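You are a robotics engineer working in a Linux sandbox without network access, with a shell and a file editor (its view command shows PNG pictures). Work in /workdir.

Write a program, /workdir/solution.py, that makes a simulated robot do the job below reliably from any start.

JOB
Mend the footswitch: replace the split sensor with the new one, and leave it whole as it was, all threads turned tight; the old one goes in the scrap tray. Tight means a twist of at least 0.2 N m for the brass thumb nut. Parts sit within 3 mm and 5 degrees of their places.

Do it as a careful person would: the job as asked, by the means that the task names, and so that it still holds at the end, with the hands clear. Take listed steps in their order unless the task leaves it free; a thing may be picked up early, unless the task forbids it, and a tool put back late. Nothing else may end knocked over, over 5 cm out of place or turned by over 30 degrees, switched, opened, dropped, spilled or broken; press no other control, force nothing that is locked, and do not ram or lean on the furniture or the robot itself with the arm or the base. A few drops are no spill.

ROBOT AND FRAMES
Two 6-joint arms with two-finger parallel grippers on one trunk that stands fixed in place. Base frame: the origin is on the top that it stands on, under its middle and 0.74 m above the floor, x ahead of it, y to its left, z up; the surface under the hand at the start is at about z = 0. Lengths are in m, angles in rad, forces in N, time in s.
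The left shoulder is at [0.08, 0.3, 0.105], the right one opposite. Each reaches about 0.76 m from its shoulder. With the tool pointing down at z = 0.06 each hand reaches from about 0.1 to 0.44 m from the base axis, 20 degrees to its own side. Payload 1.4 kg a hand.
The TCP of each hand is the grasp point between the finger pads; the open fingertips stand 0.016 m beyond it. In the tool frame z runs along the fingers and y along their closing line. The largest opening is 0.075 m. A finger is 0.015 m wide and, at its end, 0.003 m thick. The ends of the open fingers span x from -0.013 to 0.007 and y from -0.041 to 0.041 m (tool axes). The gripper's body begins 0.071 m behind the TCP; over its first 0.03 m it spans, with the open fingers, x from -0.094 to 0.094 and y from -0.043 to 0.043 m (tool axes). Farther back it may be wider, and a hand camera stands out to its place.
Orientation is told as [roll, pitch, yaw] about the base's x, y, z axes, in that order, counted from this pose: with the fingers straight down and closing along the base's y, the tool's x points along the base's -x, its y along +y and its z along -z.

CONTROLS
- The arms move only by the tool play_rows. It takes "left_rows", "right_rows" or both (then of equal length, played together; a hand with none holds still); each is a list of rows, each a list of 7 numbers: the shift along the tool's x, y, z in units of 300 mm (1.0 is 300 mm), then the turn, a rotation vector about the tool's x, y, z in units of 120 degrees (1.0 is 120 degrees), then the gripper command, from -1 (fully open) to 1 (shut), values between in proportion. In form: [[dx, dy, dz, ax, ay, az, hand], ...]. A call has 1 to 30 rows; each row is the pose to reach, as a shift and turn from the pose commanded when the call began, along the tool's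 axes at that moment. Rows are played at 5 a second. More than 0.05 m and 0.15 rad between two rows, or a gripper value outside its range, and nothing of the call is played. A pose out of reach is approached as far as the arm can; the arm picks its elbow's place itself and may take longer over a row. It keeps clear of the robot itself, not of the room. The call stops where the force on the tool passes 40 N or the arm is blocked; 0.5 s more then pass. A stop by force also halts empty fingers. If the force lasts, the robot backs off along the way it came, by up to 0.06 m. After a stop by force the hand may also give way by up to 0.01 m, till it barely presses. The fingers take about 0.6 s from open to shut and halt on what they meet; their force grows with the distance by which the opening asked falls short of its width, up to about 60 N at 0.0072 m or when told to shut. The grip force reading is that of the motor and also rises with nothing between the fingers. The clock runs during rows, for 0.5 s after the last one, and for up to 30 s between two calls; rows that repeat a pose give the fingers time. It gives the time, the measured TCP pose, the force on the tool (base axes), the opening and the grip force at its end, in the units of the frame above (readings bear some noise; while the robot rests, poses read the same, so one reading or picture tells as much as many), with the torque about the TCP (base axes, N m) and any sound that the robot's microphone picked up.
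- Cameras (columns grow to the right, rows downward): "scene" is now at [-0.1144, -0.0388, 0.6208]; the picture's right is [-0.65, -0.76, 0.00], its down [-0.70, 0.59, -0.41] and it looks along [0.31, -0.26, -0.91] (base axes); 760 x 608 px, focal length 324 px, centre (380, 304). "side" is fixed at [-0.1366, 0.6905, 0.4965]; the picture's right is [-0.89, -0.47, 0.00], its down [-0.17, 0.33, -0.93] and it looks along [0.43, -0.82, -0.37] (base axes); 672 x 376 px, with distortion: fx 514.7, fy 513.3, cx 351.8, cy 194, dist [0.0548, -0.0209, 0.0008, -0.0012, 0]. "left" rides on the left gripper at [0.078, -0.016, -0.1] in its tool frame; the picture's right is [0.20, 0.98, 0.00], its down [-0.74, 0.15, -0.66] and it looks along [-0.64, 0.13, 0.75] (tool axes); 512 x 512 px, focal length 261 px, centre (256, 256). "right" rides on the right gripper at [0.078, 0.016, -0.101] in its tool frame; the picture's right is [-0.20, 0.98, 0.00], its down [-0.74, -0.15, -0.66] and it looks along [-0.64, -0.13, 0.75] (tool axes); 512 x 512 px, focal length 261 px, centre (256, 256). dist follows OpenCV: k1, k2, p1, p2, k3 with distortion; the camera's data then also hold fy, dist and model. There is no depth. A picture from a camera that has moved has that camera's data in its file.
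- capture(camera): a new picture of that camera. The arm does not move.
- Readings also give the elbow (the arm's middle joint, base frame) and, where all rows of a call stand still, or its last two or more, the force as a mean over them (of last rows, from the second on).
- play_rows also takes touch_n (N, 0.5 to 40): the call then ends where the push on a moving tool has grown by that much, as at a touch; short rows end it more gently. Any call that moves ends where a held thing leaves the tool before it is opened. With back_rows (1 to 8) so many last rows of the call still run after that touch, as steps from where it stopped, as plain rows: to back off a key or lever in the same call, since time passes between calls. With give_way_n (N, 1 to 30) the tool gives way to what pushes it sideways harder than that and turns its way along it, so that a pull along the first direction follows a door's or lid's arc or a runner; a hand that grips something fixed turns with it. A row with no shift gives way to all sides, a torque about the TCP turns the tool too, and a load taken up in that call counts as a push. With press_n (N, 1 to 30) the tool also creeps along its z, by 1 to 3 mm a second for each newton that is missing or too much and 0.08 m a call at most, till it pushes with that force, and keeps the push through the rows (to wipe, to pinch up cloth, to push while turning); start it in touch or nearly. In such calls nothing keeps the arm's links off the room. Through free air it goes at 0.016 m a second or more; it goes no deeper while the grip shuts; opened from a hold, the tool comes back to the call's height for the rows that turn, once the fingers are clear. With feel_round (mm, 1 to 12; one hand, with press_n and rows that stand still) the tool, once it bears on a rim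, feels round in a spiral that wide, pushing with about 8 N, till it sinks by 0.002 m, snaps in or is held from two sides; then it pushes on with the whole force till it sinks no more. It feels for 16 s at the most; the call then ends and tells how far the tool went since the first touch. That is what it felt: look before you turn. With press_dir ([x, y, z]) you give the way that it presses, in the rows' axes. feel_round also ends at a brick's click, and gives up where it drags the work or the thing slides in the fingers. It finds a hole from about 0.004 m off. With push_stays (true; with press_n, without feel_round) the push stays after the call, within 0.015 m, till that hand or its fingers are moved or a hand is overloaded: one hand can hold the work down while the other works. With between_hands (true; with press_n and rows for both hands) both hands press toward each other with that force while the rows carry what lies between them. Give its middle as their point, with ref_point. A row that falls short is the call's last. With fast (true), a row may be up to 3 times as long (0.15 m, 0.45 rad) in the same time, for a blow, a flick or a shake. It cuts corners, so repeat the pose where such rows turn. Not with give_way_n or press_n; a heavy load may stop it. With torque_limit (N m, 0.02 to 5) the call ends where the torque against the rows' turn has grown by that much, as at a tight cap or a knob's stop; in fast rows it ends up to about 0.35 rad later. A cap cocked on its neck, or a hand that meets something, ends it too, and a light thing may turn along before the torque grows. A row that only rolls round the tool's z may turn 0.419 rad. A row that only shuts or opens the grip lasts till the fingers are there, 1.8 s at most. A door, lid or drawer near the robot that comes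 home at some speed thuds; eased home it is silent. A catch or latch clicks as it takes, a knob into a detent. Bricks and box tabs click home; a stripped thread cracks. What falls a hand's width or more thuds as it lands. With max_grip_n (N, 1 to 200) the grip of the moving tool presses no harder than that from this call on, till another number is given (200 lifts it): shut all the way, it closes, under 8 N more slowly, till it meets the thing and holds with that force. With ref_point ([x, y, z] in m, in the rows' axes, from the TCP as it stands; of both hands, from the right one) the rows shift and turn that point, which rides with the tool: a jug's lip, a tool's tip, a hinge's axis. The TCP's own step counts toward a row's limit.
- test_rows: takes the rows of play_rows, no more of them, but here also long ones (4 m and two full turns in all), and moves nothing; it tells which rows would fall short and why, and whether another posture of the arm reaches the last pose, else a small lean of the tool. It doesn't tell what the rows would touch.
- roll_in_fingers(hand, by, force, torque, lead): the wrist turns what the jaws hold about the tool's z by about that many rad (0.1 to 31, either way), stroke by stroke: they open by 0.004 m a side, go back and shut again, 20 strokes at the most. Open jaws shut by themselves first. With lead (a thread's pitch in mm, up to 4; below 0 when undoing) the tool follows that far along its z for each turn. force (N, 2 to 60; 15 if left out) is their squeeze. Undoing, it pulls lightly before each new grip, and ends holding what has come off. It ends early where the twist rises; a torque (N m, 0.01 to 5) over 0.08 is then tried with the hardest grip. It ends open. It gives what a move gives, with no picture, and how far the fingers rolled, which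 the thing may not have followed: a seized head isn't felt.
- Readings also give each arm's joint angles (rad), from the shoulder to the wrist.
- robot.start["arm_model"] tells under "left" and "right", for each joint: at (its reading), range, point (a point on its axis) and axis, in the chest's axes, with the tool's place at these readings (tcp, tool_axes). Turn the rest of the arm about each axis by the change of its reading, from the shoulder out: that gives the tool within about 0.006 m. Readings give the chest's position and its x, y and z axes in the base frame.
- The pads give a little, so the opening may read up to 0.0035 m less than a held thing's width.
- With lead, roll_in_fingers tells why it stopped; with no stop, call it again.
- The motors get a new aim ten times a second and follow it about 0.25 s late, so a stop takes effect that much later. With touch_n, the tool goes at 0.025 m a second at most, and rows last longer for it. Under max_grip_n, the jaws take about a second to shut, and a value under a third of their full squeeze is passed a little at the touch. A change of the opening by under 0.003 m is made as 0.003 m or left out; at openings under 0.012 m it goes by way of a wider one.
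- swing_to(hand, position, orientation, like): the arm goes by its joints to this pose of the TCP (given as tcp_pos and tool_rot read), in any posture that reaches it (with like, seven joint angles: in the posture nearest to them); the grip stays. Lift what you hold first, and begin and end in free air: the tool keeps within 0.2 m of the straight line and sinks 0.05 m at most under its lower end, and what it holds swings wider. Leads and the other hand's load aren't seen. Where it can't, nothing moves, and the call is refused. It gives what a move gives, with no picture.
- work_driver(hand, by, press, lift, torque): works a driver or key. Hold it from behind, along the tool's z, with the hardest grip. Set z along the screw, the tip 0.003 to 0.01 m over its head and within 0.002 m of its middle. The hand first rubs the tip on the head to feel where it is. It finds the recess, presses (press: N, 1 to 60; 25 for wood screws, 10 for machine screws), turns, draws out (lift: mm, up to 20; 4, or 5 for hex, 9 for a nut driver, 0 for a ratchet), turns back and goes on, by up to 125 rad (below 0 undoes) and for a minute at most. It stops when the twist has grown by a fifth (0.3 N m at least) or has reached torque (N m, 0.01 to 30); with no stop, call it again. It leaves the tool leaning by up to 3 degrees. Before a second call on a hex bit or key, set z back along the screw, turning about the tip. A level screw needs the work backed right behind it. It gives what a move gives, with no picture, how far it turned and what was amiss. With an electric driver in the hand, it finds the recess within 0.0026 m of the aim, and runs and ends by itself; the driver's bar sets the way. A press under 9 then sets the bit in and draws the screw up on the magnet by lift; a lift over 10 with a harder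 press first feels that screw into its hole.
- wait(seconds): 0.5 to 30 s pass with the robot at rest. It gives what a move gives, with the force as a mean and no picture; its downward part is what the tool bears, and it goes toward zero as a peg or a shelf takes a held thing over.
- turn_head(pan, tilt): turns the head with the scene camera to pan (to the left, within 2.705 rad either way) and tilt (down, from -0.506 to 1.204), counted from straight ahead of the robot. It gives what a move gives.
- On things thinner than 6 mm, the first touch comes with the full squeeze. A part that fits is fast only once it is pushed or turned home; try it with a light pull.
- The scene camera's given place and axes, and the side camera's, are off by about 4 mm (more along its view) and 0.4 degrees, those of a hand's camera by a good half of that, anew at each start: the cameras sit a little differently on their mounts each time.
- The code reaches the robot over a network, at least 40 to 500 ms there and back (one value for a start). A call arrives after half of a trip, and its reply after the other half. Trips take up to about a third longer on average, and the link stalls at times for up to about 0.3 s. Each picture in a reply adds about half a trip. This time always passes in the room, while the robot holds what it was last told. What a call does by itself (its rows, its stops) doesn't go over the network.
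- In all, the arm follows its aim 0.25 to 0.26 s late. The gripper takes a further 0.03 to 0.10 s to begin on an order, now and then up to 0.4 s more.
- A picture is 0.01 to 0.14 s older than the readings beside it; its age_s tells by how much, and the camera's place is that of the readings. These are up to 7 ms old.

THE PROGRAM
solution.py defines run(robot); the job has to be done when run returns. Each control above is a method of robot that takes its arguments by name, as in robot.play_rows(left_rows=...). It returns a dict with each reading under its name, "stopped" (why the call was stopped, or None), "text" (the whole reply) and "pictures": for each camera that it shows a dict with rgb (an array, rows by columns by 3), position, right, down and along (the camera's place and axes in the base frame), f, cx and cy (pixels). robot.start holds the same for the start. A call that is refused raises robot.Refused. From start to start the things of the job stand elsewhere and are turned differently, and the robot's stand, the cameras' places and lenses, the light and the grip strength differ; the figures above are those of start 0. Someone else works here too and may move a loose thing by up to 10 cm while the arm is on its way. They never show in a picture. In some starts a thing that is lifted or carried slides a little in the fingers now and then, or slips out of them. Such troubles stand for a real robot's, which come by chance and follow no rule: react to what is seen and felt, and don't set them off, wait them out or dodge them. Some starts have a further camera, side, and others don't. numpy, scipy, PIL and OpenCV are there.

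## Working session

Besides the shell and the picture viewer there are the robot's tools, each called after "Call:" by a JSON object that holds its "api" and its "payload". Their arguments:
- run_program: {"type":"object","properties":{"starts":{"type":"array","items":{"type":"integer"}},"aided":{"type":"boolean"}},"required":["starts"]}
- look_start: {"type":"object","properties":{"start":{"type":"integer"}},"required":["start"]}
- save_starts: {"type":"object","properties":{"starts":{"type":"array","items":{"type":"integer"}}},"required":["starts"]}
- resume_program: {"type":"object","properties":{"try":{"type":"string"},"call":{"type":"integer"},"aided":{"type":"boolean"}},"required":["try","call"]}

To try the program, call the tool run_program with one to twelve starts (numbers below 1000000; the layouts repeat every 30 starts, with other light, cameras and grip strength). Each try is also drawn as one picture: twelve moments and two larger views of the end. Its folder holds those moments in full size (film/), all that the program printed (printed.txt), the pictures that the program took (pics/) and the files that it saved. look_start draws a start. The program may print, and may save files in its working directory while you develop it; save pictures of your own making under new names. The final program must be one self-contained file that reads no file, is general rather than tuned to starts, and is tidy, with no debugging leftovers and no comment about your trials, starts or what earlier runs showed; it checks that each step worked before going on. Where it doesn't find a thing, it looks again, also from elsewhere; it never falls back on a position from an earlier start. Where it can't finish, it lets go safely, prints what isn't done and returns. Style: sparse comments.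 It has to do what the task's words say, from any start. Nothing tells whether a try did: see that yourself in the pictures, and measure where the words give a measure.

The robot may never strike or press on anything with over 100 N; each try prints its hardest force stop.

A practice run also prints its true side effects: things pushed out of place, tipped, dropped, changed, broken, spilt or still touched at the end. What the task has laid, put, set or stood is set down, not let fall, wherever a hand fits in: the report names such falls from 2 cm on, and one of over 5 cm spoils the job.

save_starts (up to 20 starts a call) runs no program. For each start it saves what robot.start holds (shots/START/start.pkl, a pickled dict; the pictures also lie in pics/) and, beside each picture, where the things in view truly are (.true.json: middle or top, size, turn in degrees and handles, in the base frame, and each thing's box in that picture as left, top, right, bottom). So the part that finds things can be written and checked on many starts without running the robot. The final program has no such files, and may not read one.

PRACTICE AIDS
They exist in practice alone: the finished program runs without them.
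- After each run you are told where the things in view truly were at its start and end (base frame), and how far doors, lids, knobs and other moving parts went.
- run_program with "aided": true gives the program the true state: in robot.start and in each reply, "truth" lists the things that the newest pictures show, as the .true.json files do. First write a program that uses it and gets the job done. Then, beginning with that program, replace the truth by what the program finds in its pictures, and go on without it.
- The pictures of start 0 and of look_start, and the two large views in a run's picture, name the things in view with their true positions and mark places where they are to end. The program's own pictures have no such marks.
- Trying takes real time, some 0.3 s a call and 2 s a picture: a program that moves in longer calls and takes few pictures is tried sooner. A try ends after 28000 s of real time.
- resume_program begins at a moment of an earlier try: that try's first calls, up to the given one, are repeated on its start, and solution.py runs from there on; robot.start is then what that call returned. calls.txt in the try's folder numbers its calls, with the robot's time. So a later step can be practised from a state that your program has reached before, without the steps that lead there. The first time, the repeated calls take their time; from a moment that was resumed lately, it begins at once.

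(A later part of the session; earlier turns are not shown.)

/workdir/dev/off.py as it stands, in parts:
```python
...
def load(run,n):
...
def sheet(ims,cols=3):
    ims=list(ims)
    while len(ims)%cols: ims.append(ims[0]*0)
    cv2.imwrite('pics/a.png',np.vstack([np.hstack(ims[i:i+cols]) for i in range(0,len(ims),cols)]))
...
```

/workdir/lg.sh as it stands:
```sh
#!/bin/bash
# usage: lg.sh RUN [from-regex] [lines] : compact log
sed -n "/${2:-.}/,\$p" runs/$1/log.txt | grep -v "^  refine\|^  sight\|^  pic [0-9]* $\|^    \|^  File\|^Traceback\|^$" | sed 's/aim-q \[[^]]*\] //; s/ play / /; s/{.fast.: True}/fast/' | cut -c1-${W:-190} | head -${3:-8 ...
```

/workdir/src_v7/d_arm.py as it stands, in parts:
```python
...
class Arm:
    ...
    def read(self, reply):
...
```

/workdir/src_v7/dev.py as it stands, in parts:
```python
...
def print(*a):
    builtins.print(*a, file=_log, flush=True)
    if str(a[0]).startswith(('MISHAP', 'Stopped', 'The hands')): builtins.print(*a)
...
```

Call:
{"api": "run_program", "payload": {"starts": [106,113,119,122,144], "aided": true}}

```text
start 106: the program ran to its end; ended at 495 s after 268 calls; force stops 0; side effects: none; picture: runs/034_start106/film.png
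truly, at the start (base frame, m): sensor middle [0.281, 0.02, 0.008], turned 62.0 degrees; red pressure bar middle [0.257, -0.29, 0.037], turned -90.0 degrees; brass thumb nut middle [0.257, -0.193, 0.039], turned -90.0 degrees; brass thumb nut middle [0.257, -0.387, 0.039], turned -90.0 degrees; split sensor middle [0.257, -0.29, 0.019], turned -90.0 degrees; scrap tray top [0.23, -0.562, 0.004], turned -86.0 degrees; yellow lead middle [0.344, 0.29, 0.003]; red lead middle [0.344, 0.36, 0.003]; green lead middle [0.344, 0.22, 0.003]; sensor mount middle [0.257, -0.29, 0.022], turned -90.0 degrees; teal t-shirt middle [0.53, -0.166, 0.046], its own corners (two of the hem, then the upper outer ends) [[0.629, -0.209, 0.002], [0.597, -0.19, 0.002], [0.627, -0.127, 0.031], [0.626, -0.14, 0.004]], the middle of its top edge [0.472, -0.145, 0.079], 13% lying open; yellow jack plug middle [0.217, 0.312, 0.007], turned -96.0 degrees; yellow jack plug middle [0.217, 0.268, 0.007], turned -114.0 degrees; red jack plug middle [0.217, 0.338, 0.007], turned -95.0 degrees; green jack plug middle [0.217, 0.242, 0.007], turned -111.0 degrees; red jack plug middle [0.217, 0.382, 0.007], turned -95.0 degrees
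truly, at the end (base frame, m): sensor middle [0.281, 0.02, 0.008], turned 62.0 degrees; red pressure bar middle [0.34, -0.249, 0.01], turned -90.0 degrees; brass thumb nut middle [0.291, -0.179, 0.018], turned -120.0 degrees; brass thumb nut middle [0.292, -0.399, 0.018], turned 106.0 degrees; split sensor middle [0.237, -0.444, 0.033], turned -85.0 degrees; scrap tray top [0.229, -0.562, 0.004], turned -86.0 degrees; yellow lead middle [0.344, 0.29, 0.003]; red lead middle [0.344, 0.36, 0.003]; sensor mount middle [0.257, -0.29, 0.022], turned -90.0 degrees; green lead middle [0.344, 0.22, 0.003]; yellow jack plug middle [0.217, 0.268, 0.007], turned -114.0 degrees; green jack plug middle [0.217, 0.242, 0.007], turned -111.0 degrees; green jack plug middle [0.217, 0.198, 0.007], turned -101.0 degrees; scrap tray middle [0.229, -0.562, 0.014], turned -86.0 degrees; empty drink can middle [0.052, -0.47, 0.058], turned -15.0 degrees; footswitch leaflet middle [0.49, -0.553, 0.133], turned -107.0 degrees
MISHAP the left nut slipped out
MISHAP the left nut had fallen over
MISHAP the right nut slipped out
MISHAP the right nut had fallen over
MISHAP the split sensor slipped out
Stopped: the split sensor is not to be found within reach. Not done: scrap the split sensor; fit the new sensor; put back the bar; put back and tighten the left nut; put back and tighten the right nut.

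start 113: the program ran to its end; ended at 529 s after 369 calls; force stops 0; side effects: none; picture: runs/034_start113/film.png
truly, at the start (base frame, m): sensor middle [0.211, 0.354, 0.008], turned 16.0 degrees; red pressure bar middle [0.207, 0.06, 0.037], turned -90.0 degrees; brass thumb nut middle [0.207, 0.157, 0.039], turned -90.0 degrees; brass thumb nut middle [0.207, -0.037, 0.039], turned -90.0 degrees; split sensor middle [0.207, 0.06, 0.019], turned -90.0 degrees; scrap tray top [0.21, -0.224, 0.004], turned -78.0 degrees; footswitch leaflet middle [0.496, -0.238, 0.133], turned -91.0 degrees; teal t-shirt middle [0.48, 0.184, 0.046], its own corners (two of the hem, then the upper outer ends) [[0.579, 0.141, 0.002], [0.547, 0.16, 0.002], [0.577, 0.223, 0.031], [0.576, 0.21, 0.004]], the middle of its top edge [0.422, 0.205, 0.079], 13% lying open; scrap tray middle [0.21, -0.224, 0.014], turned -78.0 degrees; blue lead middle [0.294, -0.545, 0.003]; green lead middle [0.294, 0.57, 0.003]; sensor mount middle [0.207, 0.06, 0.022], turned -90.0 degrees; blue jack plug middle [0.167, -0.523, 0.007], turned 94.0 degrees; green jack plug middle [0.167, 0.548, 0.007], turned -101.0 degrees; blue jack plug middle [0.167, -0.567, 0.007], turned -94.0 degrees; yellow lead middle [0.294, 0.64, 0.003]
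truly, at the end (base frame, m): sensor middle [0.274, 0.062, 0.011], turned -90.0 degrees; red pressure bar middle [0.293, 0.102, 0.01], turned -90.0 degrees; brass thumb nut middle [0.243, 0.172, 0.018], turned -161.0 degrees; brass thumb nut middle [0.243, -0.048, 0.018], turned 78.0 degrees; split sensor middle [0.209, -0.225, 0.012], turned -78.0 degrees; scrap tray top [0.21, -0.224, 0.004], turned -78.0 degrees; scrap tray middle [0.21, -0.224, 0.014], turned -78.0 degrees; blue lead middle [0.294, -0.545, 0.003]; blue jack plug middle [0.167, -0.523, 0.007], turned 94.0 degrees; green jack plug middle [0.167, 0.548, 0.007], turned -101.0 degrees; green lead middle [0.294, 0.57, 0.003]; blue jack plug middle [0.167, -0.567, 0.007], turned -94.0 degrees; footswitch leaflet middle [0.496, -0.238, 0.133], turned -91.0 degrees; green jack plug middle [0.167, 0.592, 0.007], turned -111.0 degrees; yellow jack plug middle [0.167, 0.618, 0.007], turned -114.0 degrees; teal t-shirt middle [0.48, 0.184, 0.046], its own corners (two of the hem, then the upper outer ends) [[0.579, 0.141, 0.002], [0.547, 0.16, 0.002], [0.577, 0.223, 0.031], [0.576, 0.21, 0.004]], the middle of its top edge [0.422, 0.205, 0.079], 13% lying open
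MISHAP the left nut slipped out
MISHAP the left nut is on its stud
MISHAP the right nut slipped out
MISHAP the right nut is on its stud
MISHAP the split sensor slipped out
MISHAP the left arm was stopped
MISHAP the left arm was stopped
MISHAP the new sensor slipped out
MISHAP the new sensor does not sit in its place
MISHAP the fingers missed the new sensor
MISHAP the new sensor does not go home
MISHAP the new sensor slipped out
MISHAP the new sensor slipped out
Stopped: the new sensor slipped out. Not done: fit the new sensor; put back the bar; put back and tighten the left nut; put back and tighten the right nut.

start 119: the program ran to its end; ended at 587 s after 257 calls; force stops 0; side effects: none; picture: runs/034_start119/film.png
truly, at the start (base frame, m): sensor middle [0.201, 0.369, 0.008], turned -118.0 degrees; red pressure bar middle [0.207, 0.06, 0.037], turned -90.0 degrees; brass thumb nut middle [0.207, 0.157, 0.039], turned -90.0 degrees; brass thumb nut middle [0.207, -0.037, 0.039], turned -90.0 degrees; split sensor middle [0.207, 0.06, 0.019], turned -90.0 degrees; scrap tray top [0.198, -0.218, 0.004], turned -94.0 degrees; teal t-shirt middle [0.48, 0.184, 0.046], its own corners (two of the hem, then the upper outer ends) [[0.579, 0.141, 0.002], [0.547, 0.16, 0.002], [0.577, 0.223, 0.031], [0.576, 0.21, 0.004]], the middle of its top edge [0.422, 0.205, 0.079], 13% lying open; scrap tray middle [0.198, -0.218, 0.014], turned -94.0 degrees; footswitch leaflet middle [0.439, -0.166, 0.133], turned -99.0 degrees; blue lead middle [0.294, -0.545, 0.003]; blue jack plug middle [0.167, -0.523, 0.007], turned 94.0 degrees; green lead middle [0.294, 0.57, 0.003]; blue jack plug middle [0.167, -0.567, 0.007], turned -94.0 degrees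; sensor mount middle [0.207, 0.06, 0.022], turned -90.0 degrees; green jack plug middle [0.167, 0.548, 0.007], turned -101.0 degrees; empty drink can middle [0.002, -0.12, 0.058], turned -15.0 degrees
truly, at the end (base frame, m): sensor middle [0.201, 0.369, 0.008], turned -118.0 degrees; red pressure bar middle [0.291, 0.101, 0.01], turned -90.0 degrees; brass thumb nut middle [0.241, 0.172, 0.018], turned -64.0 degrees; brass thumb nut middle [0.245, -0.05, 0.018], turned -127.0 degrees; split sensor middle [0.222, -0.071, 0.034], turned -97.0 degrees; scrap tray top [0.198, -0.218, 0.004], turned -94.0 degrees; scrap tray middle [0.198, -0.218, 0.014], turned -94.0 degrees; blue lead middle [0.294, -0.545, 0.003]; blue jack plug middle [0.167, -0.523, 0.007], turned 94.0 degrees; footswitch leaflet middle [0.439, -0.166, 0.133], turned -99.0 degrees; green lead middle [0.294, 0.57, 0.003]; green jack plug middle [0.167, 0.548, 0.007], turned -101.0 degrees; blue jack plug middle [0.167, -0.567, 0.007], turned -94.0 degrees; teal t-shirt middle [0.48, 0.184, 0.046], its own corners (two of the hem, then the upper outer ends) [[0.579, 0.141, 0.002], [0.547, 0.16, 0.002], [0.577, 0.223, 0.031], [0.576, 0.21, 0.004]], the middle of its top edge [0.422, 0.205, 0.079], 13% lying open; green jack plug middle [0.167, 0.592, 0.007], turned -111.0 degrees; sensor mount middle [0.207, 0.06, 0.022], turned -90.0 degrees
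MISHAP the left nut slipped out
MISHAP the left nut had fallen over
MISHAP the right nut slipped out
MISHAP the right nut had fallen over
MISHAP the split sensor slipped out
Stopped: the split sensor is not to be found within reach. Not done: scrap the split sensor; fit the new sensor; put back the bar; put back and tighten the left nut; put back and tighten the right nut.

start 122: the program ran to its end; ended at 934 s after 539 calls; force stops 0; side effects: none; picture: runs/034_start122/film.png
truly, at the start (base frame, m): sensor middle [0.241, -0.002, 0.008], turned -120.0 degrees; red pressure bar middle [0.257, -0.29, 0.037], turned -90.0 degrees; brass thumb nut middle [0.257, -0.193, 0.039], turned -90.0 degrees; brass thumb nut middle [0.257, -0.387, 0.039], turned -90.0 degrees; split sensor middle [0.257, -0.29, 0.019], turned -90.0 degrees; scrap tray top [0.265, -0.565, 0.004], turned -85.0 degrees; yellow lead middle [0.344, 0.29, 0.003]; red lead middle [0.344, 0.36, 0.003]; green lead middle [0.344, 0.22, 0.003]; sensor mount middle [0.257, -0.29, 0.022], turned -90.0 degrees; teal t-shirt middle [0.53, -0.166, 0.046], its own corners (two of the hem, then the upper outer ends) [[0.629, -0.209, 0.002], [0.597, -0.19, 0.002], [0.627, -0.127, 0.031], [0.626, -0.14, 0.004]], the middle of its top edge [0.472, -0.145, 0.079], 13% lying open; yellow jack plug middle [0.217, 0.312, 0.007], turned -96.0 degrees; yellow jack plug middle [0.217, 0.268, 0.007], turned -114.0 degrees; red jack plug middle [0.217, 0.338, 0.007], turned -95.0 degrees; green jack plug middle [0.217, 0.242, 0.007], turned -111.0 degrees; red jack plug middle [0.217, 0.382, 0.007], turned -95.0 degrees
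truly, at the end (base frame, m): sensor middle [0.256, -0.29, 0.019], turned -90.0 degrees; red pressure bar middle [0.255, -0.29, 0.037], turned -90.0 degrees; brass thumb nut middle [0.256, -0.193, 0.039], turned -108.0 degrees; brass thumb nut middle [0.256, -0.387, 0.039], turned 15.0 degrees; split sensor middle [0.264, -0.565, 0.012], turned -86.0 degrees; scrap tray top [0.264, -0.565, 0.004], turned -85.0 degrees; yellow lead middle [0.344, 0.29, 0.003]; red lead middle [0.344, 0.36, 0.003]; sensor mount middle [0.256, -0.29, 0.022], turned -90.0 degrees; green lead middle [0.344, 0.22, 0.003]; yellow jack plug middle [0.217, 0.312, 0.007], turned -96.0 degrees; yellow jack plug middle [0.217, 0.268, 0.007], turned -114.0 degrees; red jack plug middle [0.217, 0.338, 0.007], turned -95.0 degrees; scrap tray middle [0.264, -0.565, 0.014], turned -85.0 degrees; empty drink can middle [0.052, -0.47, 0.058], turned -15.0 degrees; footswitch leaflet middle [0.544, -0.544, 0.133], turned -90.0 degrees
MISHAP the left nut slipped out
MISHAP the right nut slipped out
MISHAP the right nut had fallen over
MISHAP the bar had fallen over
MISHAP the split sensor slipped out
MISHAP the new sensor slipped out
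MISHAP the left nut slipped out
MISHAP the right nut slipped out
MISHAP the right nut had fallen over

start 144: the program ran to its end; ended at 508 s after 253 calls; force stops 0; side effects: none; picture: runs/034_start144/film.png
truly, at the start (base frame, m): sensor middle [0.234, -0.023, 0.008], turned -29.0 degrees; red pressure bar middle [0.257, -0.34, 0.037], turned -90.0 degrees; brass thumb nut middle [0.257, -0.243, 0.039], turned -90.0 degrees; brass thumb nut middle [0.257, -0.437, 0.039], turned -90.0 degrees; split sensor middle [0.257, -0.34, 0.019], turned -90.0 degrees; scrap tray top [0.259, -0.617, 0.004], turned -102.0 degrees; red lead middle [0.344, 0.31, 0.003]; yellow lead middle [0.344, 0.24, 0.003]; teal t-shirt middle [0.53, -0.216, 0.046], its own corners (two of the hem, then the upper outer ends) [[0.629, -0.259, 0.002], [0.597, -0.24, 0.002], [0.627, -0.177, 0.031], [0.626, -0.19, 0.004]], the middle of its top edge [0.472, -0.195, 0.079], 13% lying open; green lead middle [0.344, 0.17, 0.003]; sensor mount middle [0.257, -0.34, 0.022], turned -90.0 degrees; red jack plug middle [0.217, 0.288, 0.007], turned -95.0 degrees; yellow jack plug middle [0.217, 0.262, 0.007], turned -96.0 degrees; red jack plug middle [0.217, 0.332, 0.007], turned -95.0 degrees; yellow jack plug middle [0.217, 0.218, 0.007], turned -114.0 degrees; green jack plug middle [0.217, 0.192, 0.007], turned -111.0 degrees
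truly, at the end (base frame, m): sensor middle [0.234, -0.023, 0.008], turned -29.0 degrees; red pressure bar middle [0.338, -0.299, 0.01], turned -90.0 degrees; brass thumb nut middle [0.292, -0.229, 0.018], turned -153.0 degrees; brass thumb nut middle [0.292, -0.448, 0.018], turned -119.0 degrees; split sensor middle [0.266, -0.48, 0.036], turned -98.0 degrees; scrap tray top [0.259, -0.617, 0.004], turned -102.0 degrees; red lead middle [0.344, 0.31, 0.003]; sensor mount middle [0.256, -0.34, 0.022], turned -90.0 degrees; yellow lead middle [0.344, 0.24, 0.003]; green lead middle [0.344, 0.17, 0.003]; red jack plug middle [0.217, 0.288, 0.007], turned -95.0 degrees; yellow jack plug middle [0.217, 0.262, 0.007], turned -96.0 degrees; red jack plug middle [0.217, 0.332, 0.007], turned -95.0 degrees; yellow jack plug middle [0.217, 0.218, 0.007], turned -114.0 degrees; green jack plug middle [0.217, 0.192, 0.007], turned -111.0 degrees; green jack plug middle [0.217, 0.148, 0.007], turned -101.0 degrees
MISHAP the left nut slipped out
MISHAP the left nut had fallen over
MISHAP the left nut had fallen over
MISHAP the right nut slipped out
MISHAP the split sensor slipped out
Stopped: the split sensor is not to be found within reach. Not done: scrap the split sensor; fit the new sensor; put back the bar; put back and tighten the left nut; put back and tighten the right nut.
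```

```bash
cd /workdir && for s in 106 119 144; do W=150 ./lg.sh 034_start$s "DROP split" 22 | grep -v "^<run\|opening, pace"; echo; done; grep -n "tumbled\|pic.*bar.*tilt" runs/034_start122/log.txt | sed -n 1,40p | cut -c1-150 | grep -B1 -A3 " [0-9]\{3,4\}\.[0-9]* 0" | head -20
```

```text
DROP split sensor [-22.2 -189.5 49.3|0.3 0.1 2.8]
  381s r 8  [-25.9 -210.1 66.9|-0.4 0.5 -87.1] w28.8 F [0.4, 0.8, -0.6] M -0.04 G 0.1  
MISHAP the split sensor slipped out
ening, pace=0.03 if apart(self.where(), T) > 0.008 else 0.015)
  382s r 1  [-25.8 -210.8 67.6|-0.3 0.4 -87.0] w41.6 F [-0.9, 1.7, -0.9] M -0.03 G 0.0  
  383s r 2  [-25.2 -209.6 78.2|-0.5 0.7 -86.9] w41.6 F [0.5, -0.1, -0.7] M 0.01 G 0.1  
  385s r 1  [-24.9 -211.3 83.9|-0.3 0.3 -87.0] w44.8 F [0.2, 0.2, -1.4] M 0.0 G 0.2  
  pic 52 split sensor [0.235, -0.445, 0.033] yaw -81.0 tilt 11 z [0.011, 0.055]
  spot split sensor None 0
  spot split sensor [-25.6 -177.3 4.0|0.0 0.0 12.0] 0.02
  spot split sensor [-25.6 -177.3 4.0|0.0 0.0 12.0] 0.02
  spot split sensor None 0
  spot split sensor None 0
  spot split sensor None 0
  spot split sensor None 0
  spot split sensor None 0
  spot split sensor None 0
  spot split sensor None 0
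  spot split sensor None 0
  spot split sensor None 0
  396s r 6  [-25.0 -210.5 113.4|0.3 -0.0 -52.6] w74.8 F [-0.3, -0.5, 0.4] M -0.01 G 0.0  

DROP split sensor [5.0 -167.8 50.2|-0.2 -0.9 -2.4]
  465s r 7  [4.3 -194.3 73.0|-0.4 0.4 87.5] w28.4 F [0.9, 1.8, 1.0] M -0.02 G 0.1  
MISHAP the split sensor slipped out
ening, pace=0.03 if apart(self.where(), T) > 0.008 else 0.015)
  466s l 1  [69.2 300.4 125.7|-0.1 0.0 17.5] w38.3 F [0.6, 0.2, 0.3] M 0.03 G 0.0  
  468s r 1  [4.3 -194.6 72.8|-0.3 0.5 87.5] w41.4 F [-0.4, 0.8, 0.8] M 0.0 G 0.0  
  469s r 1  [3.8 -194.6 80.9|-0.3 0.7 87.5] w41.4 F [0.4, -0.1, -1.2] M 0.01 G 0.0  
  470s r 1  [4.7 -195.4 86.7|0.1 0.1 87.2] w44.4 F [0.6, 1.5, -1.9] M 0.02 G 0.1  
  pic 54 split sensor [0.222, -0.071, 0.034] yaw -97.0 tilt 99 z [0.015, 0.053]
  spot split sensor None 0
  spot split sensor [-0.1 -250.9 4.0|0.0 0.0 168.0] 0.03
  spot split sensor [-0.1 -250.9 4.0|0.0 0.0 168.0] 0.03
  spot split sensor [19.9 -116.9 13.0|0.0 0.0 176.0] 0.03
  spot split sensor None 0
  spot split sensor None 0
  spot split sensor None 0
  spot split sensor None 0
  spot split sensor None 0
  spot split sensor None 0
  spot split sensor None 0
  spot split sensor None 0

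DROP split sensor [6.1 -170.2 48.8|0.2 -0.3 -5.5]
  413s r 7  [5.6 -196.9 69.3|0.3 -0.0 -96.3] w28.6 F [-1.6, 2.4, -0.5] M -0.05 G 0.0  
MISHAP the split sensor slipped out
ening, pace=0.03 if apart(self.where(), T) > 0.008 else 0.015)
  414s r 1  [5.3 -197.2 69.4|0.4 -0.0 -96.3] w41.6 F [-0.3, 0.7, 0.3] M -0.03 G 0.0  
  415s r 1  [5.3 -198.0 79.3|0.0 0.1 -96.3] w41.6 F [0.5, 0.5, -1.0] M -0.02 G 0.1  
  416s r 1  [7.1 -198.2 85.0|0.0 -0.2 -96.1] w44.6 F [-0.5, 0.6, -0.5] M 0.04 G 0.1  
  pic 50 split sensor [0.266, -0.48, 0.036] yaw -98.0 tilt 54 z [0.013, 0.058]
  spot split sensor None 0
  spot split sensor [7.8 -300.0 4.0|0.0 0.0 12.0] 0.09
  spot split sensor [7.8 -300.0 4.0|0.0 0.0 12.0] 0.09
  spot split sensor [9.8 -294.0 13.0|0.0 0.0 12.0] 0.06
  spot split sensor [-12.2 -150.0 22.0|0.0 0.0 8.0] 0.02
  spot split sensor None 0
  spot split sensor None 0
  spot split sensor None 0
  spot split sensor None 0
  spot split sensor None 0
  spot split sensor None 0
  spot split sensor None 0
  428s r 7  [6.9 -197.3 115.4|0.2 -0.2 -49.5] w74.6 F [-2.1, 3.6, -1.2] M -0.05 G 0.0  
```

```bash
cd /workdir && python3 - <<'E'
exec(open('dev/off.py').read())
ims=[]
for run,ks in (('034_start106',(52,53,54)),('034_start119',(54,55,56)),('034_start144',(50,51,52))):
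  for i in ks:
    p=load(run,i); ims.append(np.ascontiguousarray(p.rgb[...,::-1]).astype(np.uint8))
sheet(ims)
E
grep -n -B12 "MISHAP the bar had" runs/034_start122/log.txt | grep -v refine | cut -c1-170;  grep -n "tumbled" runs/034_start122/log.txt | cut -c1-150
```

```text
727-  332s play r 4  [95.5 27.3 69.1|-0.7 -0.2 -89.8] aim-q [  8.  17. -29.  11.   6.   7.] w11.5 F [-2.7, 1.2, -2.0] M 0.0 G 47.2  
728-  333s play r 1  [96.6 27.7 42.9|-0.5 -0.3 -89.7] aim-q [  6.  15. -10.   3.  -1.   1.] w11.5 F [-0.5, 0.4, 0.6] M 0.03 G 47.3  
729-  334s play r 1  [97.2 27.8 29.5|-0.6 -0.3 -89.7] aim-q [-0.  9. -8.  6. -1.  1.] w11.5 F [-0.3, -0.1, 0.7] M 0.02 G 46.8  
730-  334s play r 1  [99.6 27.2 25.1|-0.5 -0.3 -89.7] aim-q [ 2.  4. -3.  0. -1.  2.] w11.5 F [0.3, 0.6, 0.2] M 0.04 G 47.1  
731-  335s play r 1  [99.1 29.7 22.5|-0.2 0.4 -89.7] aim-q [ 6. 13.  2. -2. 11.  5.] w11.5 F [0.2, -1.1, 1.2] M -0.04 G 47.1  
732-  336s play r 1  [99.1 28.4 21.0|-0.1 0.3 -89.9] aim-q [  4.  19.   5. -10.  14.   0.] w11.5 F [1.1, 0.2, 6.6] M -0.06 G 46.2  
733-  338s play r 1  [99.5 29.4 21.8|-0.1 0.5 -89.9] aim-q [  2.  19.   8. -13.  18.  -1.] w25.5 F [0.7, -0.6, -0.1] M 0.02 G 0.0  
734-  340s play r 6  [99.0 28.9 78.0|-0.5 0.6 -90.1] aim-q [ -3. -13.  -9.   5.  -3.  -0.] w25.5 F [-1.1, 0.1, -1.3] M 0.0 G 0.0  
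735-  340s play r 1  [100.0 29.3 84.4|-0.2 0.1 -89.8] aim-q [  2. -12.  -6.   4.   7.   6.] w25.5 F [-0.2, -0.8, -0.7] M -0.02 G 0.1  
736:MISHAP the bar had fallen over
284:  tumbled [-527.05   15.03 -849.7 ] 0.73 0.2 [  65.64 -108.15   13.39] 0.0
316:  tumbled [-499.19   17.98 -866.3 ] 0.76 0.31 [  66.01 -108.39   13.99] 0.0
348:  tumbled [-496.27  116.36 -860.33] 0.4 0.2 [  65.08 -108.22   13.55] 0.0
396:  tumbled [  13.43   12.23 -999.83] 0.74 0.48 [98.27 -0.2   8.25] 0.0
1584:  tumbled [   -2.71     0.44 -1000.  ] 0.64 0.54 [ 33.05 109.62  20.16] 0.011
1818:  tumbled [   -1.68     1.1  -1000.  ] 0.86 0.47 [  51.14 -102.16   19.87] 0.011
1850:  tumbled [ -15.25  -13.51 -999.79] 0.7 0.44 [  50.96 -102.85   19.42] 0.011
1880:  tumbled [   -2.44     0.76 -1000.  ] 0.72 0.57 [  50.8  -102.67   19.46] 0.011
1927:  tumbled [   9.55   27.97 -999.56] 0.74 0.5 [96.21 -1.8   7.82] 0.0
```

View /workdir/pics/a.png

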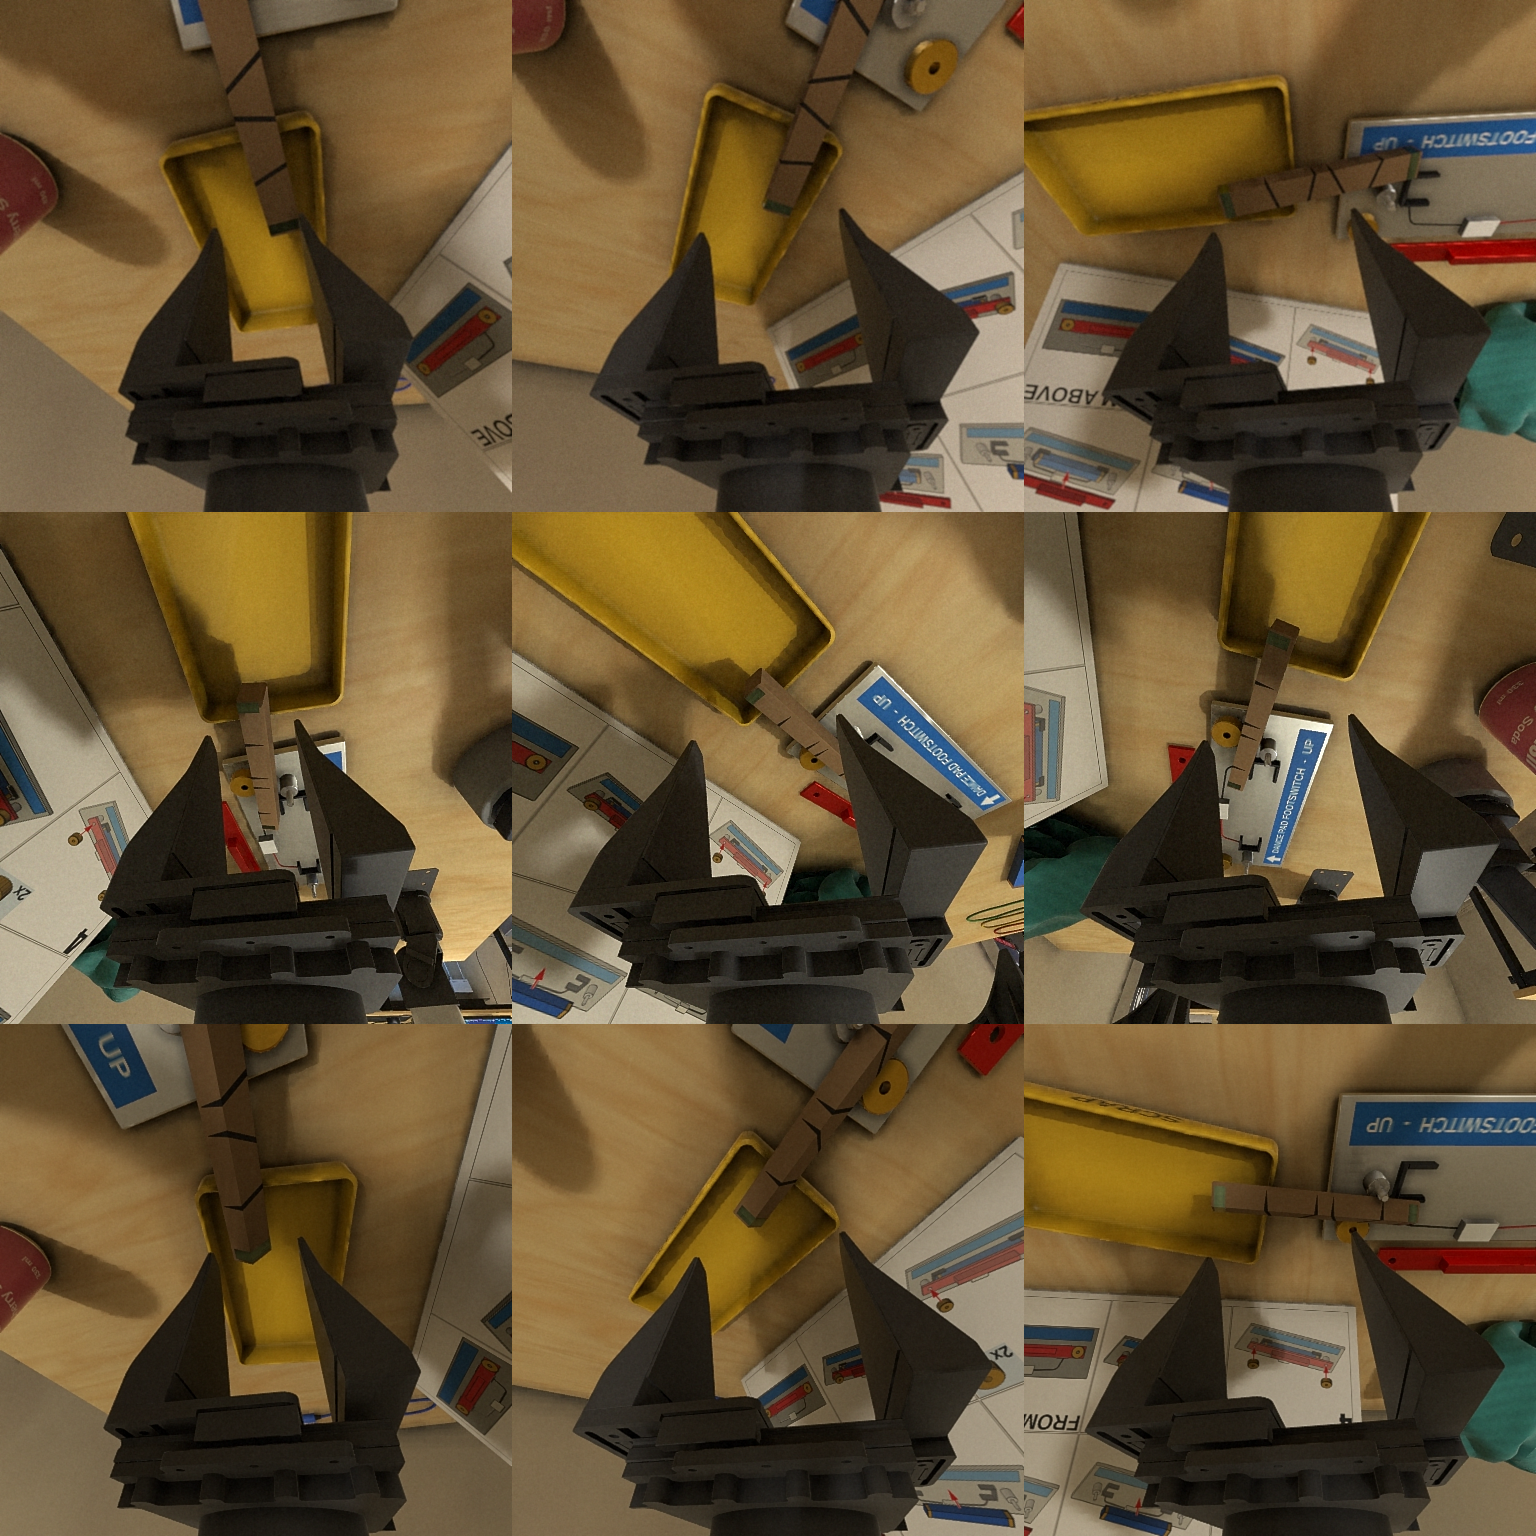

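```bash
cd /workdir && for f in runs/0{1,2}*/log.txt runs/03[0-4]*/log.txt; do python3 - "$f" <<'E'
import sys,re
L=open(sys.argv[1]).read().split('\n')
for i,l in enumerate(L):
    if l.startswith('MISHAP') and 'slipped' in l:
        prev=[x for x in L[max(0,i-60):i] if ' play ' in x or x.startswith(('DROP','  tumbled'))]
        if any(x.startswith(('DROP','  tumbled')) for x in prev[-7:]): continue
        print(sys.argv[1][5:17],l[7:])
        for x in prev[-6:-1]:
            m=re.match(r'\s*(\d+)s play (\w) (\d+).*?(\[[^\]]*\|)[^w]*w([\d.]+).*G ([\d.]+)(.*)',x)
            if m: print('     ',*m.groups()[:6],m.group(7)[:50])
E
done; sed -n 640,726p runs/034_start122/log.txt | grep -v "refine\|sight" | cut -c1-160 | tail -22
```

```text
018_start114 the left nut slipped out
      30 r 2 [1.4 114.1 29.4| 37.8 0.0   
      30 r 1 [0.2 113.7 29.1| 25.4 23.3   
      33 r 7 [-1.2 109.8 50.9| 25.4 22.9   
      35 r 1 [-0.2 109.1 52.7| 25.4 22.7   
      37 r 10 [18.4 113.8 64.1| 24.6 0.1  stopped in row 5 (right hand): the held thing lef
018_start114 the left nut slipped out
      105 r 3 [17.8 94.1 86.2| 38.2 0.0   
      106 r 3 [10.3 96.5 48.7| 38.2 0.1   
      108 r 1 [10.8 93.7 48.9| 38.2 0.0   
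      109 r 3 [10.2 94.0 48.0| 37.8 0.0   
      110 r 1 [10.6 95.6 48.4| 24.6 10.2   
018_start116 the left nut slipped out
      472 l 1 [11.2 103.5 78.7| 38.0 0.0   
      473 l 3 [9.5 102.4 48.4| 38.0 0.0   
      474 l 1 [11.5 104.4 48.7| 38.0 0.0   
      476 l 3 [10.2 103.1 47.7| 37.7 0.1   
      477 l 1 [11.3 101.6 47.3| 25.2 14.8   
021_start126 the left nut slipped out
      377 r 3 [34.6 109.0 45.8| 38.4 0.2   
      379 r 2 [35.2 107.6 29.9| 38.4 0.1   
      380 r 1 [35.1 107.6 29.5| 25.9 20.1   
      382 r 2 [35.7 108.0 35.8| 25.9 19.9   
      384 r 5 [35.3 109.4 66.3| 22.8 0.1  stopped in row 5 (right hand): the held thing lef
021_start126 the right nut slipped out
      499 r 3 [36.6 -109.6 46.9| 37.9 0.1   
      501 r 2 [36.6 -110.0 30.7| 37.9 0.1   
      502 r 1 [36.1 -109.7 29.9| 25.9 21.6   
      504 r 2 [36.1 -109.8 37.1| 25.9 21.1   
      506 r 5 [36.7 -109.1 65.1| 22.8 0.0  stopped in row 5 (right hand): the held thing lef
024_start146 the bar slipped out
      376 l 4 [85.0 70.8 40.8| 23.5 0.0   
      378 l 2 [83.6 70.1 25.6| 23.5 0.1   
      379 l 1 [83.1 70.0 25.2| 11.4 36.4   
      381 l 2 [81.5 72.6 29.3| 11.4 36.0   
      384 l 7 [83.2 70.6 72.8| 4.9 0.2  stopped in row 7 (left hand): the held thing left
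025_start157 the left nut slipped out
      93 r 24 [0.7 96.7 61.9| 25.5 19.2   
      94 r 1 [-1.2 96.4 65.5| 25.5 19.2   
      95 r 1 [-2.4 93.4 67.8| 25.5 19.6   
      100 r 20 [35.8 108.1 68.4| 25.5 19.9   
      102 r 3 [34.5 110.0 42.1| 23.5 0.1  stopped in row 3 (right hand): the held thing lef
025_start157 the right nut slipped out
      194 r 1 [-0.6 -99.5 57.2| 25.3 15.5   
      196 r 1 [-0.4 -96.5 56.5| 25.3 15.5   
      201 r 24 [-1.1 -96.9 60.9| 25.3 15.9   
      202 r 1 [-1.5 -96.1 64.3| 25.3 15.4   
      205 r 20 [17.9 -105.7 69.4| 22.7 0.0  stopped in row 10 (right hand): the held thing le
025_start157 the right nut slipped out
      246 r 1 [100.0 -187.2 26.5| 25.3 20.1   
      248 r 4 [98.8 -188.5 32.2| 25.3 19.7   
      250 r 7 [100.4 -186.6 71.2| 25.3 20.0   
      252 r 1 [100.8 -187.5 75.0| 25.3 19.8   
      254 r 4 [37.7 -110.3 74.0| 23.2 0.1  stopped in row 4 (right hand): the held thing lef
025_start157 the right nut slipped out
      843 r 1 [-10.0 -104.4 77.4| 39.8 0.1   
      844 r 3 [-10.7 -104.3 49.5| 39.5 0.0   
      846 r 1 [-10.0 -104.8 49.1| 39.8 0.0   
      848 r 2 [-9.6 -103.0 47.0| 39.3 0.1   
      848 r 1 [-5.9 -106.0 46.6| 25.5 12.0   
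029_start119 the bar slipped out
      379 l 1 [20.3 30.4 78.6| 24.0 0.1   
      380 l 3 [20.5 31.2 47.8| 24.0 0.8   
      383 l 3 [18.2 29.8 45.3| 24.4 2.6   
      384 l 1 [25.6 27.2 48.0| 7.9 14.9   
      387 l 6 [28.0 29.0 53.8| 5.5 0.4  stopped in row 6 (left hand): the held thing left
030_start108 the bar slipped out
      562 l 4 [87.3 71.2 41.4| 36.3 0.0   
      565 l 2 [86.7 69.9 26.1| 36.3 0.1   
      566 l 1 [86.3 69.4 26.1| 11.4 46.3   
      568 l 3 [88.7 71.8 33.3| 11.4 45.9   
      571 l 7 [86.0 68.8 74.6| 5.9 0.0  stopped in row 7 (left hand): the held thing left
030_start113 the bar slipped out
      311 l 2 [124.6 117.5 26.1| 35.3 0.1   
      312 l 1 [125.1 117.0 25.7| 11.5 35.9   
      315 l 3 [122.9 117.5 30.7| 11.5 36.3   
      316 l 7 [125.5 116.9 58.6| 4.7 0.1  stopped in row 5 (left hand): the held thing left
031_start131 the bar slipped out
      380 l 1 [22.5 31.9 101.4| 35.5 0.0   
      382 l 1 [21.1 39.1 79.0| 35.5 0.1   
      383 l 1 [21.4 40.5 68.1| 35.5 0.0   
      386 l 2 [20.7 40.7 52.6| 35.5 0.0   
      387 l 1 [20.7 40.8 52.5| 11.5 34.2   
034_start113 the new sensor slipped out
      498 l 13 [2.8 0.4 47.8| 18.4 25.3   
      501 l 13 [2.9 0.2 47.7| 18.4 25.2   
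      503 l 3 [4.5 2.9 53.3| 18.4 25.3   
      504 l 2 [1.4 0.2 69.2| 18.4 24.7   
      506 l 5 [94.3 26.3 70.2| 13.7 0.0  stopped in row 4 (left hand): the held thing left
034_start113 the new sensor slipped out
      515 l 4 [65.7 1.9 37.7| 43.7 0.0   
      516 l 1 [63.8 0.1 39.1| 43.7 0.1   
      518 l 3 [65.0 -0.7 34.9| 43.7 0.1   
      519 l 1 [67.2 -1.0 31.1| 14.8 0.9   
      520 l 1 [66.9 -1.3 31.2| 13.6 14.6   
  320s play r 2  [-0.2 17.5 48.0|-0.3 1.1 -90.1] aim-q [ 8.  3.  6. -2.  1.  9.] w35.5 F [0.6, -2.2, 1.3] M 0.02 G 0.0  
  322s play r 1  [-0.1 18.5 47.3|-0.5 1.1 -89.9] aim-q [ 2. -2.  7. -1.  1.  7.] w25.2 F [-1.1, -0.2, 0.5] M 0.02 G 56.3  
  322s play r 1  [-0.1 18.5 47.3|-0.5 1.1 -89.9] aim-q [ 2. -2.  7. -1.  1.  7.] w25.2 F [-0.2, -0.5, 1.2] M -0.01 G 56.1  
  324s play r 2  [-0.2 17.6 54.0|-0.7 1.1 -89.8] aim-q [  4. -12.  -9.   8.  -0.   1.] w11.5 F [0.9, 0.0, -2.6] M -0.01 G 47.2  
  325s play r 3  [-0.4 19.7 73.6|-0.8 1.1 -89.6] aim-q [ -1. -11.  -9.   6.  -0.   4.] w11.5 F [0.1, 0.2, -2.4] M 0.01 G 46.9  
  pic 41 red pressure bar [0.255, -0.289, 0.06] yaw -90.0 tilt 0 z [0.05, 0.07]
  held [-0.1 -0.2 -1.7|-0.2 0.4 0.3] 0.33 [-0.4 -8.4 49.1|1.2 0.4 -0.1]
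  pic 42 red pressure bar [0.255, -0.289, 0.06] yaw -90.0 tilt 0 z [0.05, 0.07]
```

```bash
cd /workdir; ls; wc -l src/*; cat build.sh; cat lg.sh
```

```text
__pycache__
build.sh
buildx.sh
crop.py
dev
kv.py
lg.sh
mont.py
pics
rect.py
runs
shots
solution.py
src
src_v1
src_v2
src_v3
src_v4
src_v5
src_v6
src_v7
start0
summ.py
   97 src/a_geo.py
  228 src/b_edges.py
  122 src/c_parts.py
  357 src/d_arm.py
   92 src/dev.py
  693 src/e_job.py
   18 src/x1.py
   47 src/x10.py
   25 src/x2.py
   31 src/x3.py
   57 src/x4.py
   24 src/x5.py
   41 src/x6.py
   13 src/x7.py
   26 src/x8.py
   15 src/x9.py
 1886 total
#!/bin/bash
# usage: build.sh [RUN CHECKPOINT|- -] [STOP]
cd /workdir
if [ -n "$1" ] && [ "$1" != - ]; then R="('$1','$2')"; grep "checkpoint $2 " runs/$1/log.txt; else R=None; fi
{ cat src/a_geo.py src/b_edges.py src/c_parts.py src/d_arm.py src/dev.py; echo "RESUME = $R; STOP = '$3'; DROP = '$DROP'.split()"; cat src/e_job.py; } > solution.py
python3 -m py_compile solution.py; date
#!/bin/bash
# usage: lg.sh RUN [from-regex] [lines] : compact log
sed -n "/${2:-.}/,\$p" runs/$1/log.txt | grep -v "^  refine\|^  sight\|^  pic [0-9]* $\|^    \|^  File\|^Traceback\|^$" | sed 's/aim-q \[[^]]*\] //; s/ play / /; s/{.fast.: True}/fast/' | cut -c1-${W:-190} | head -${3:-80}
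```

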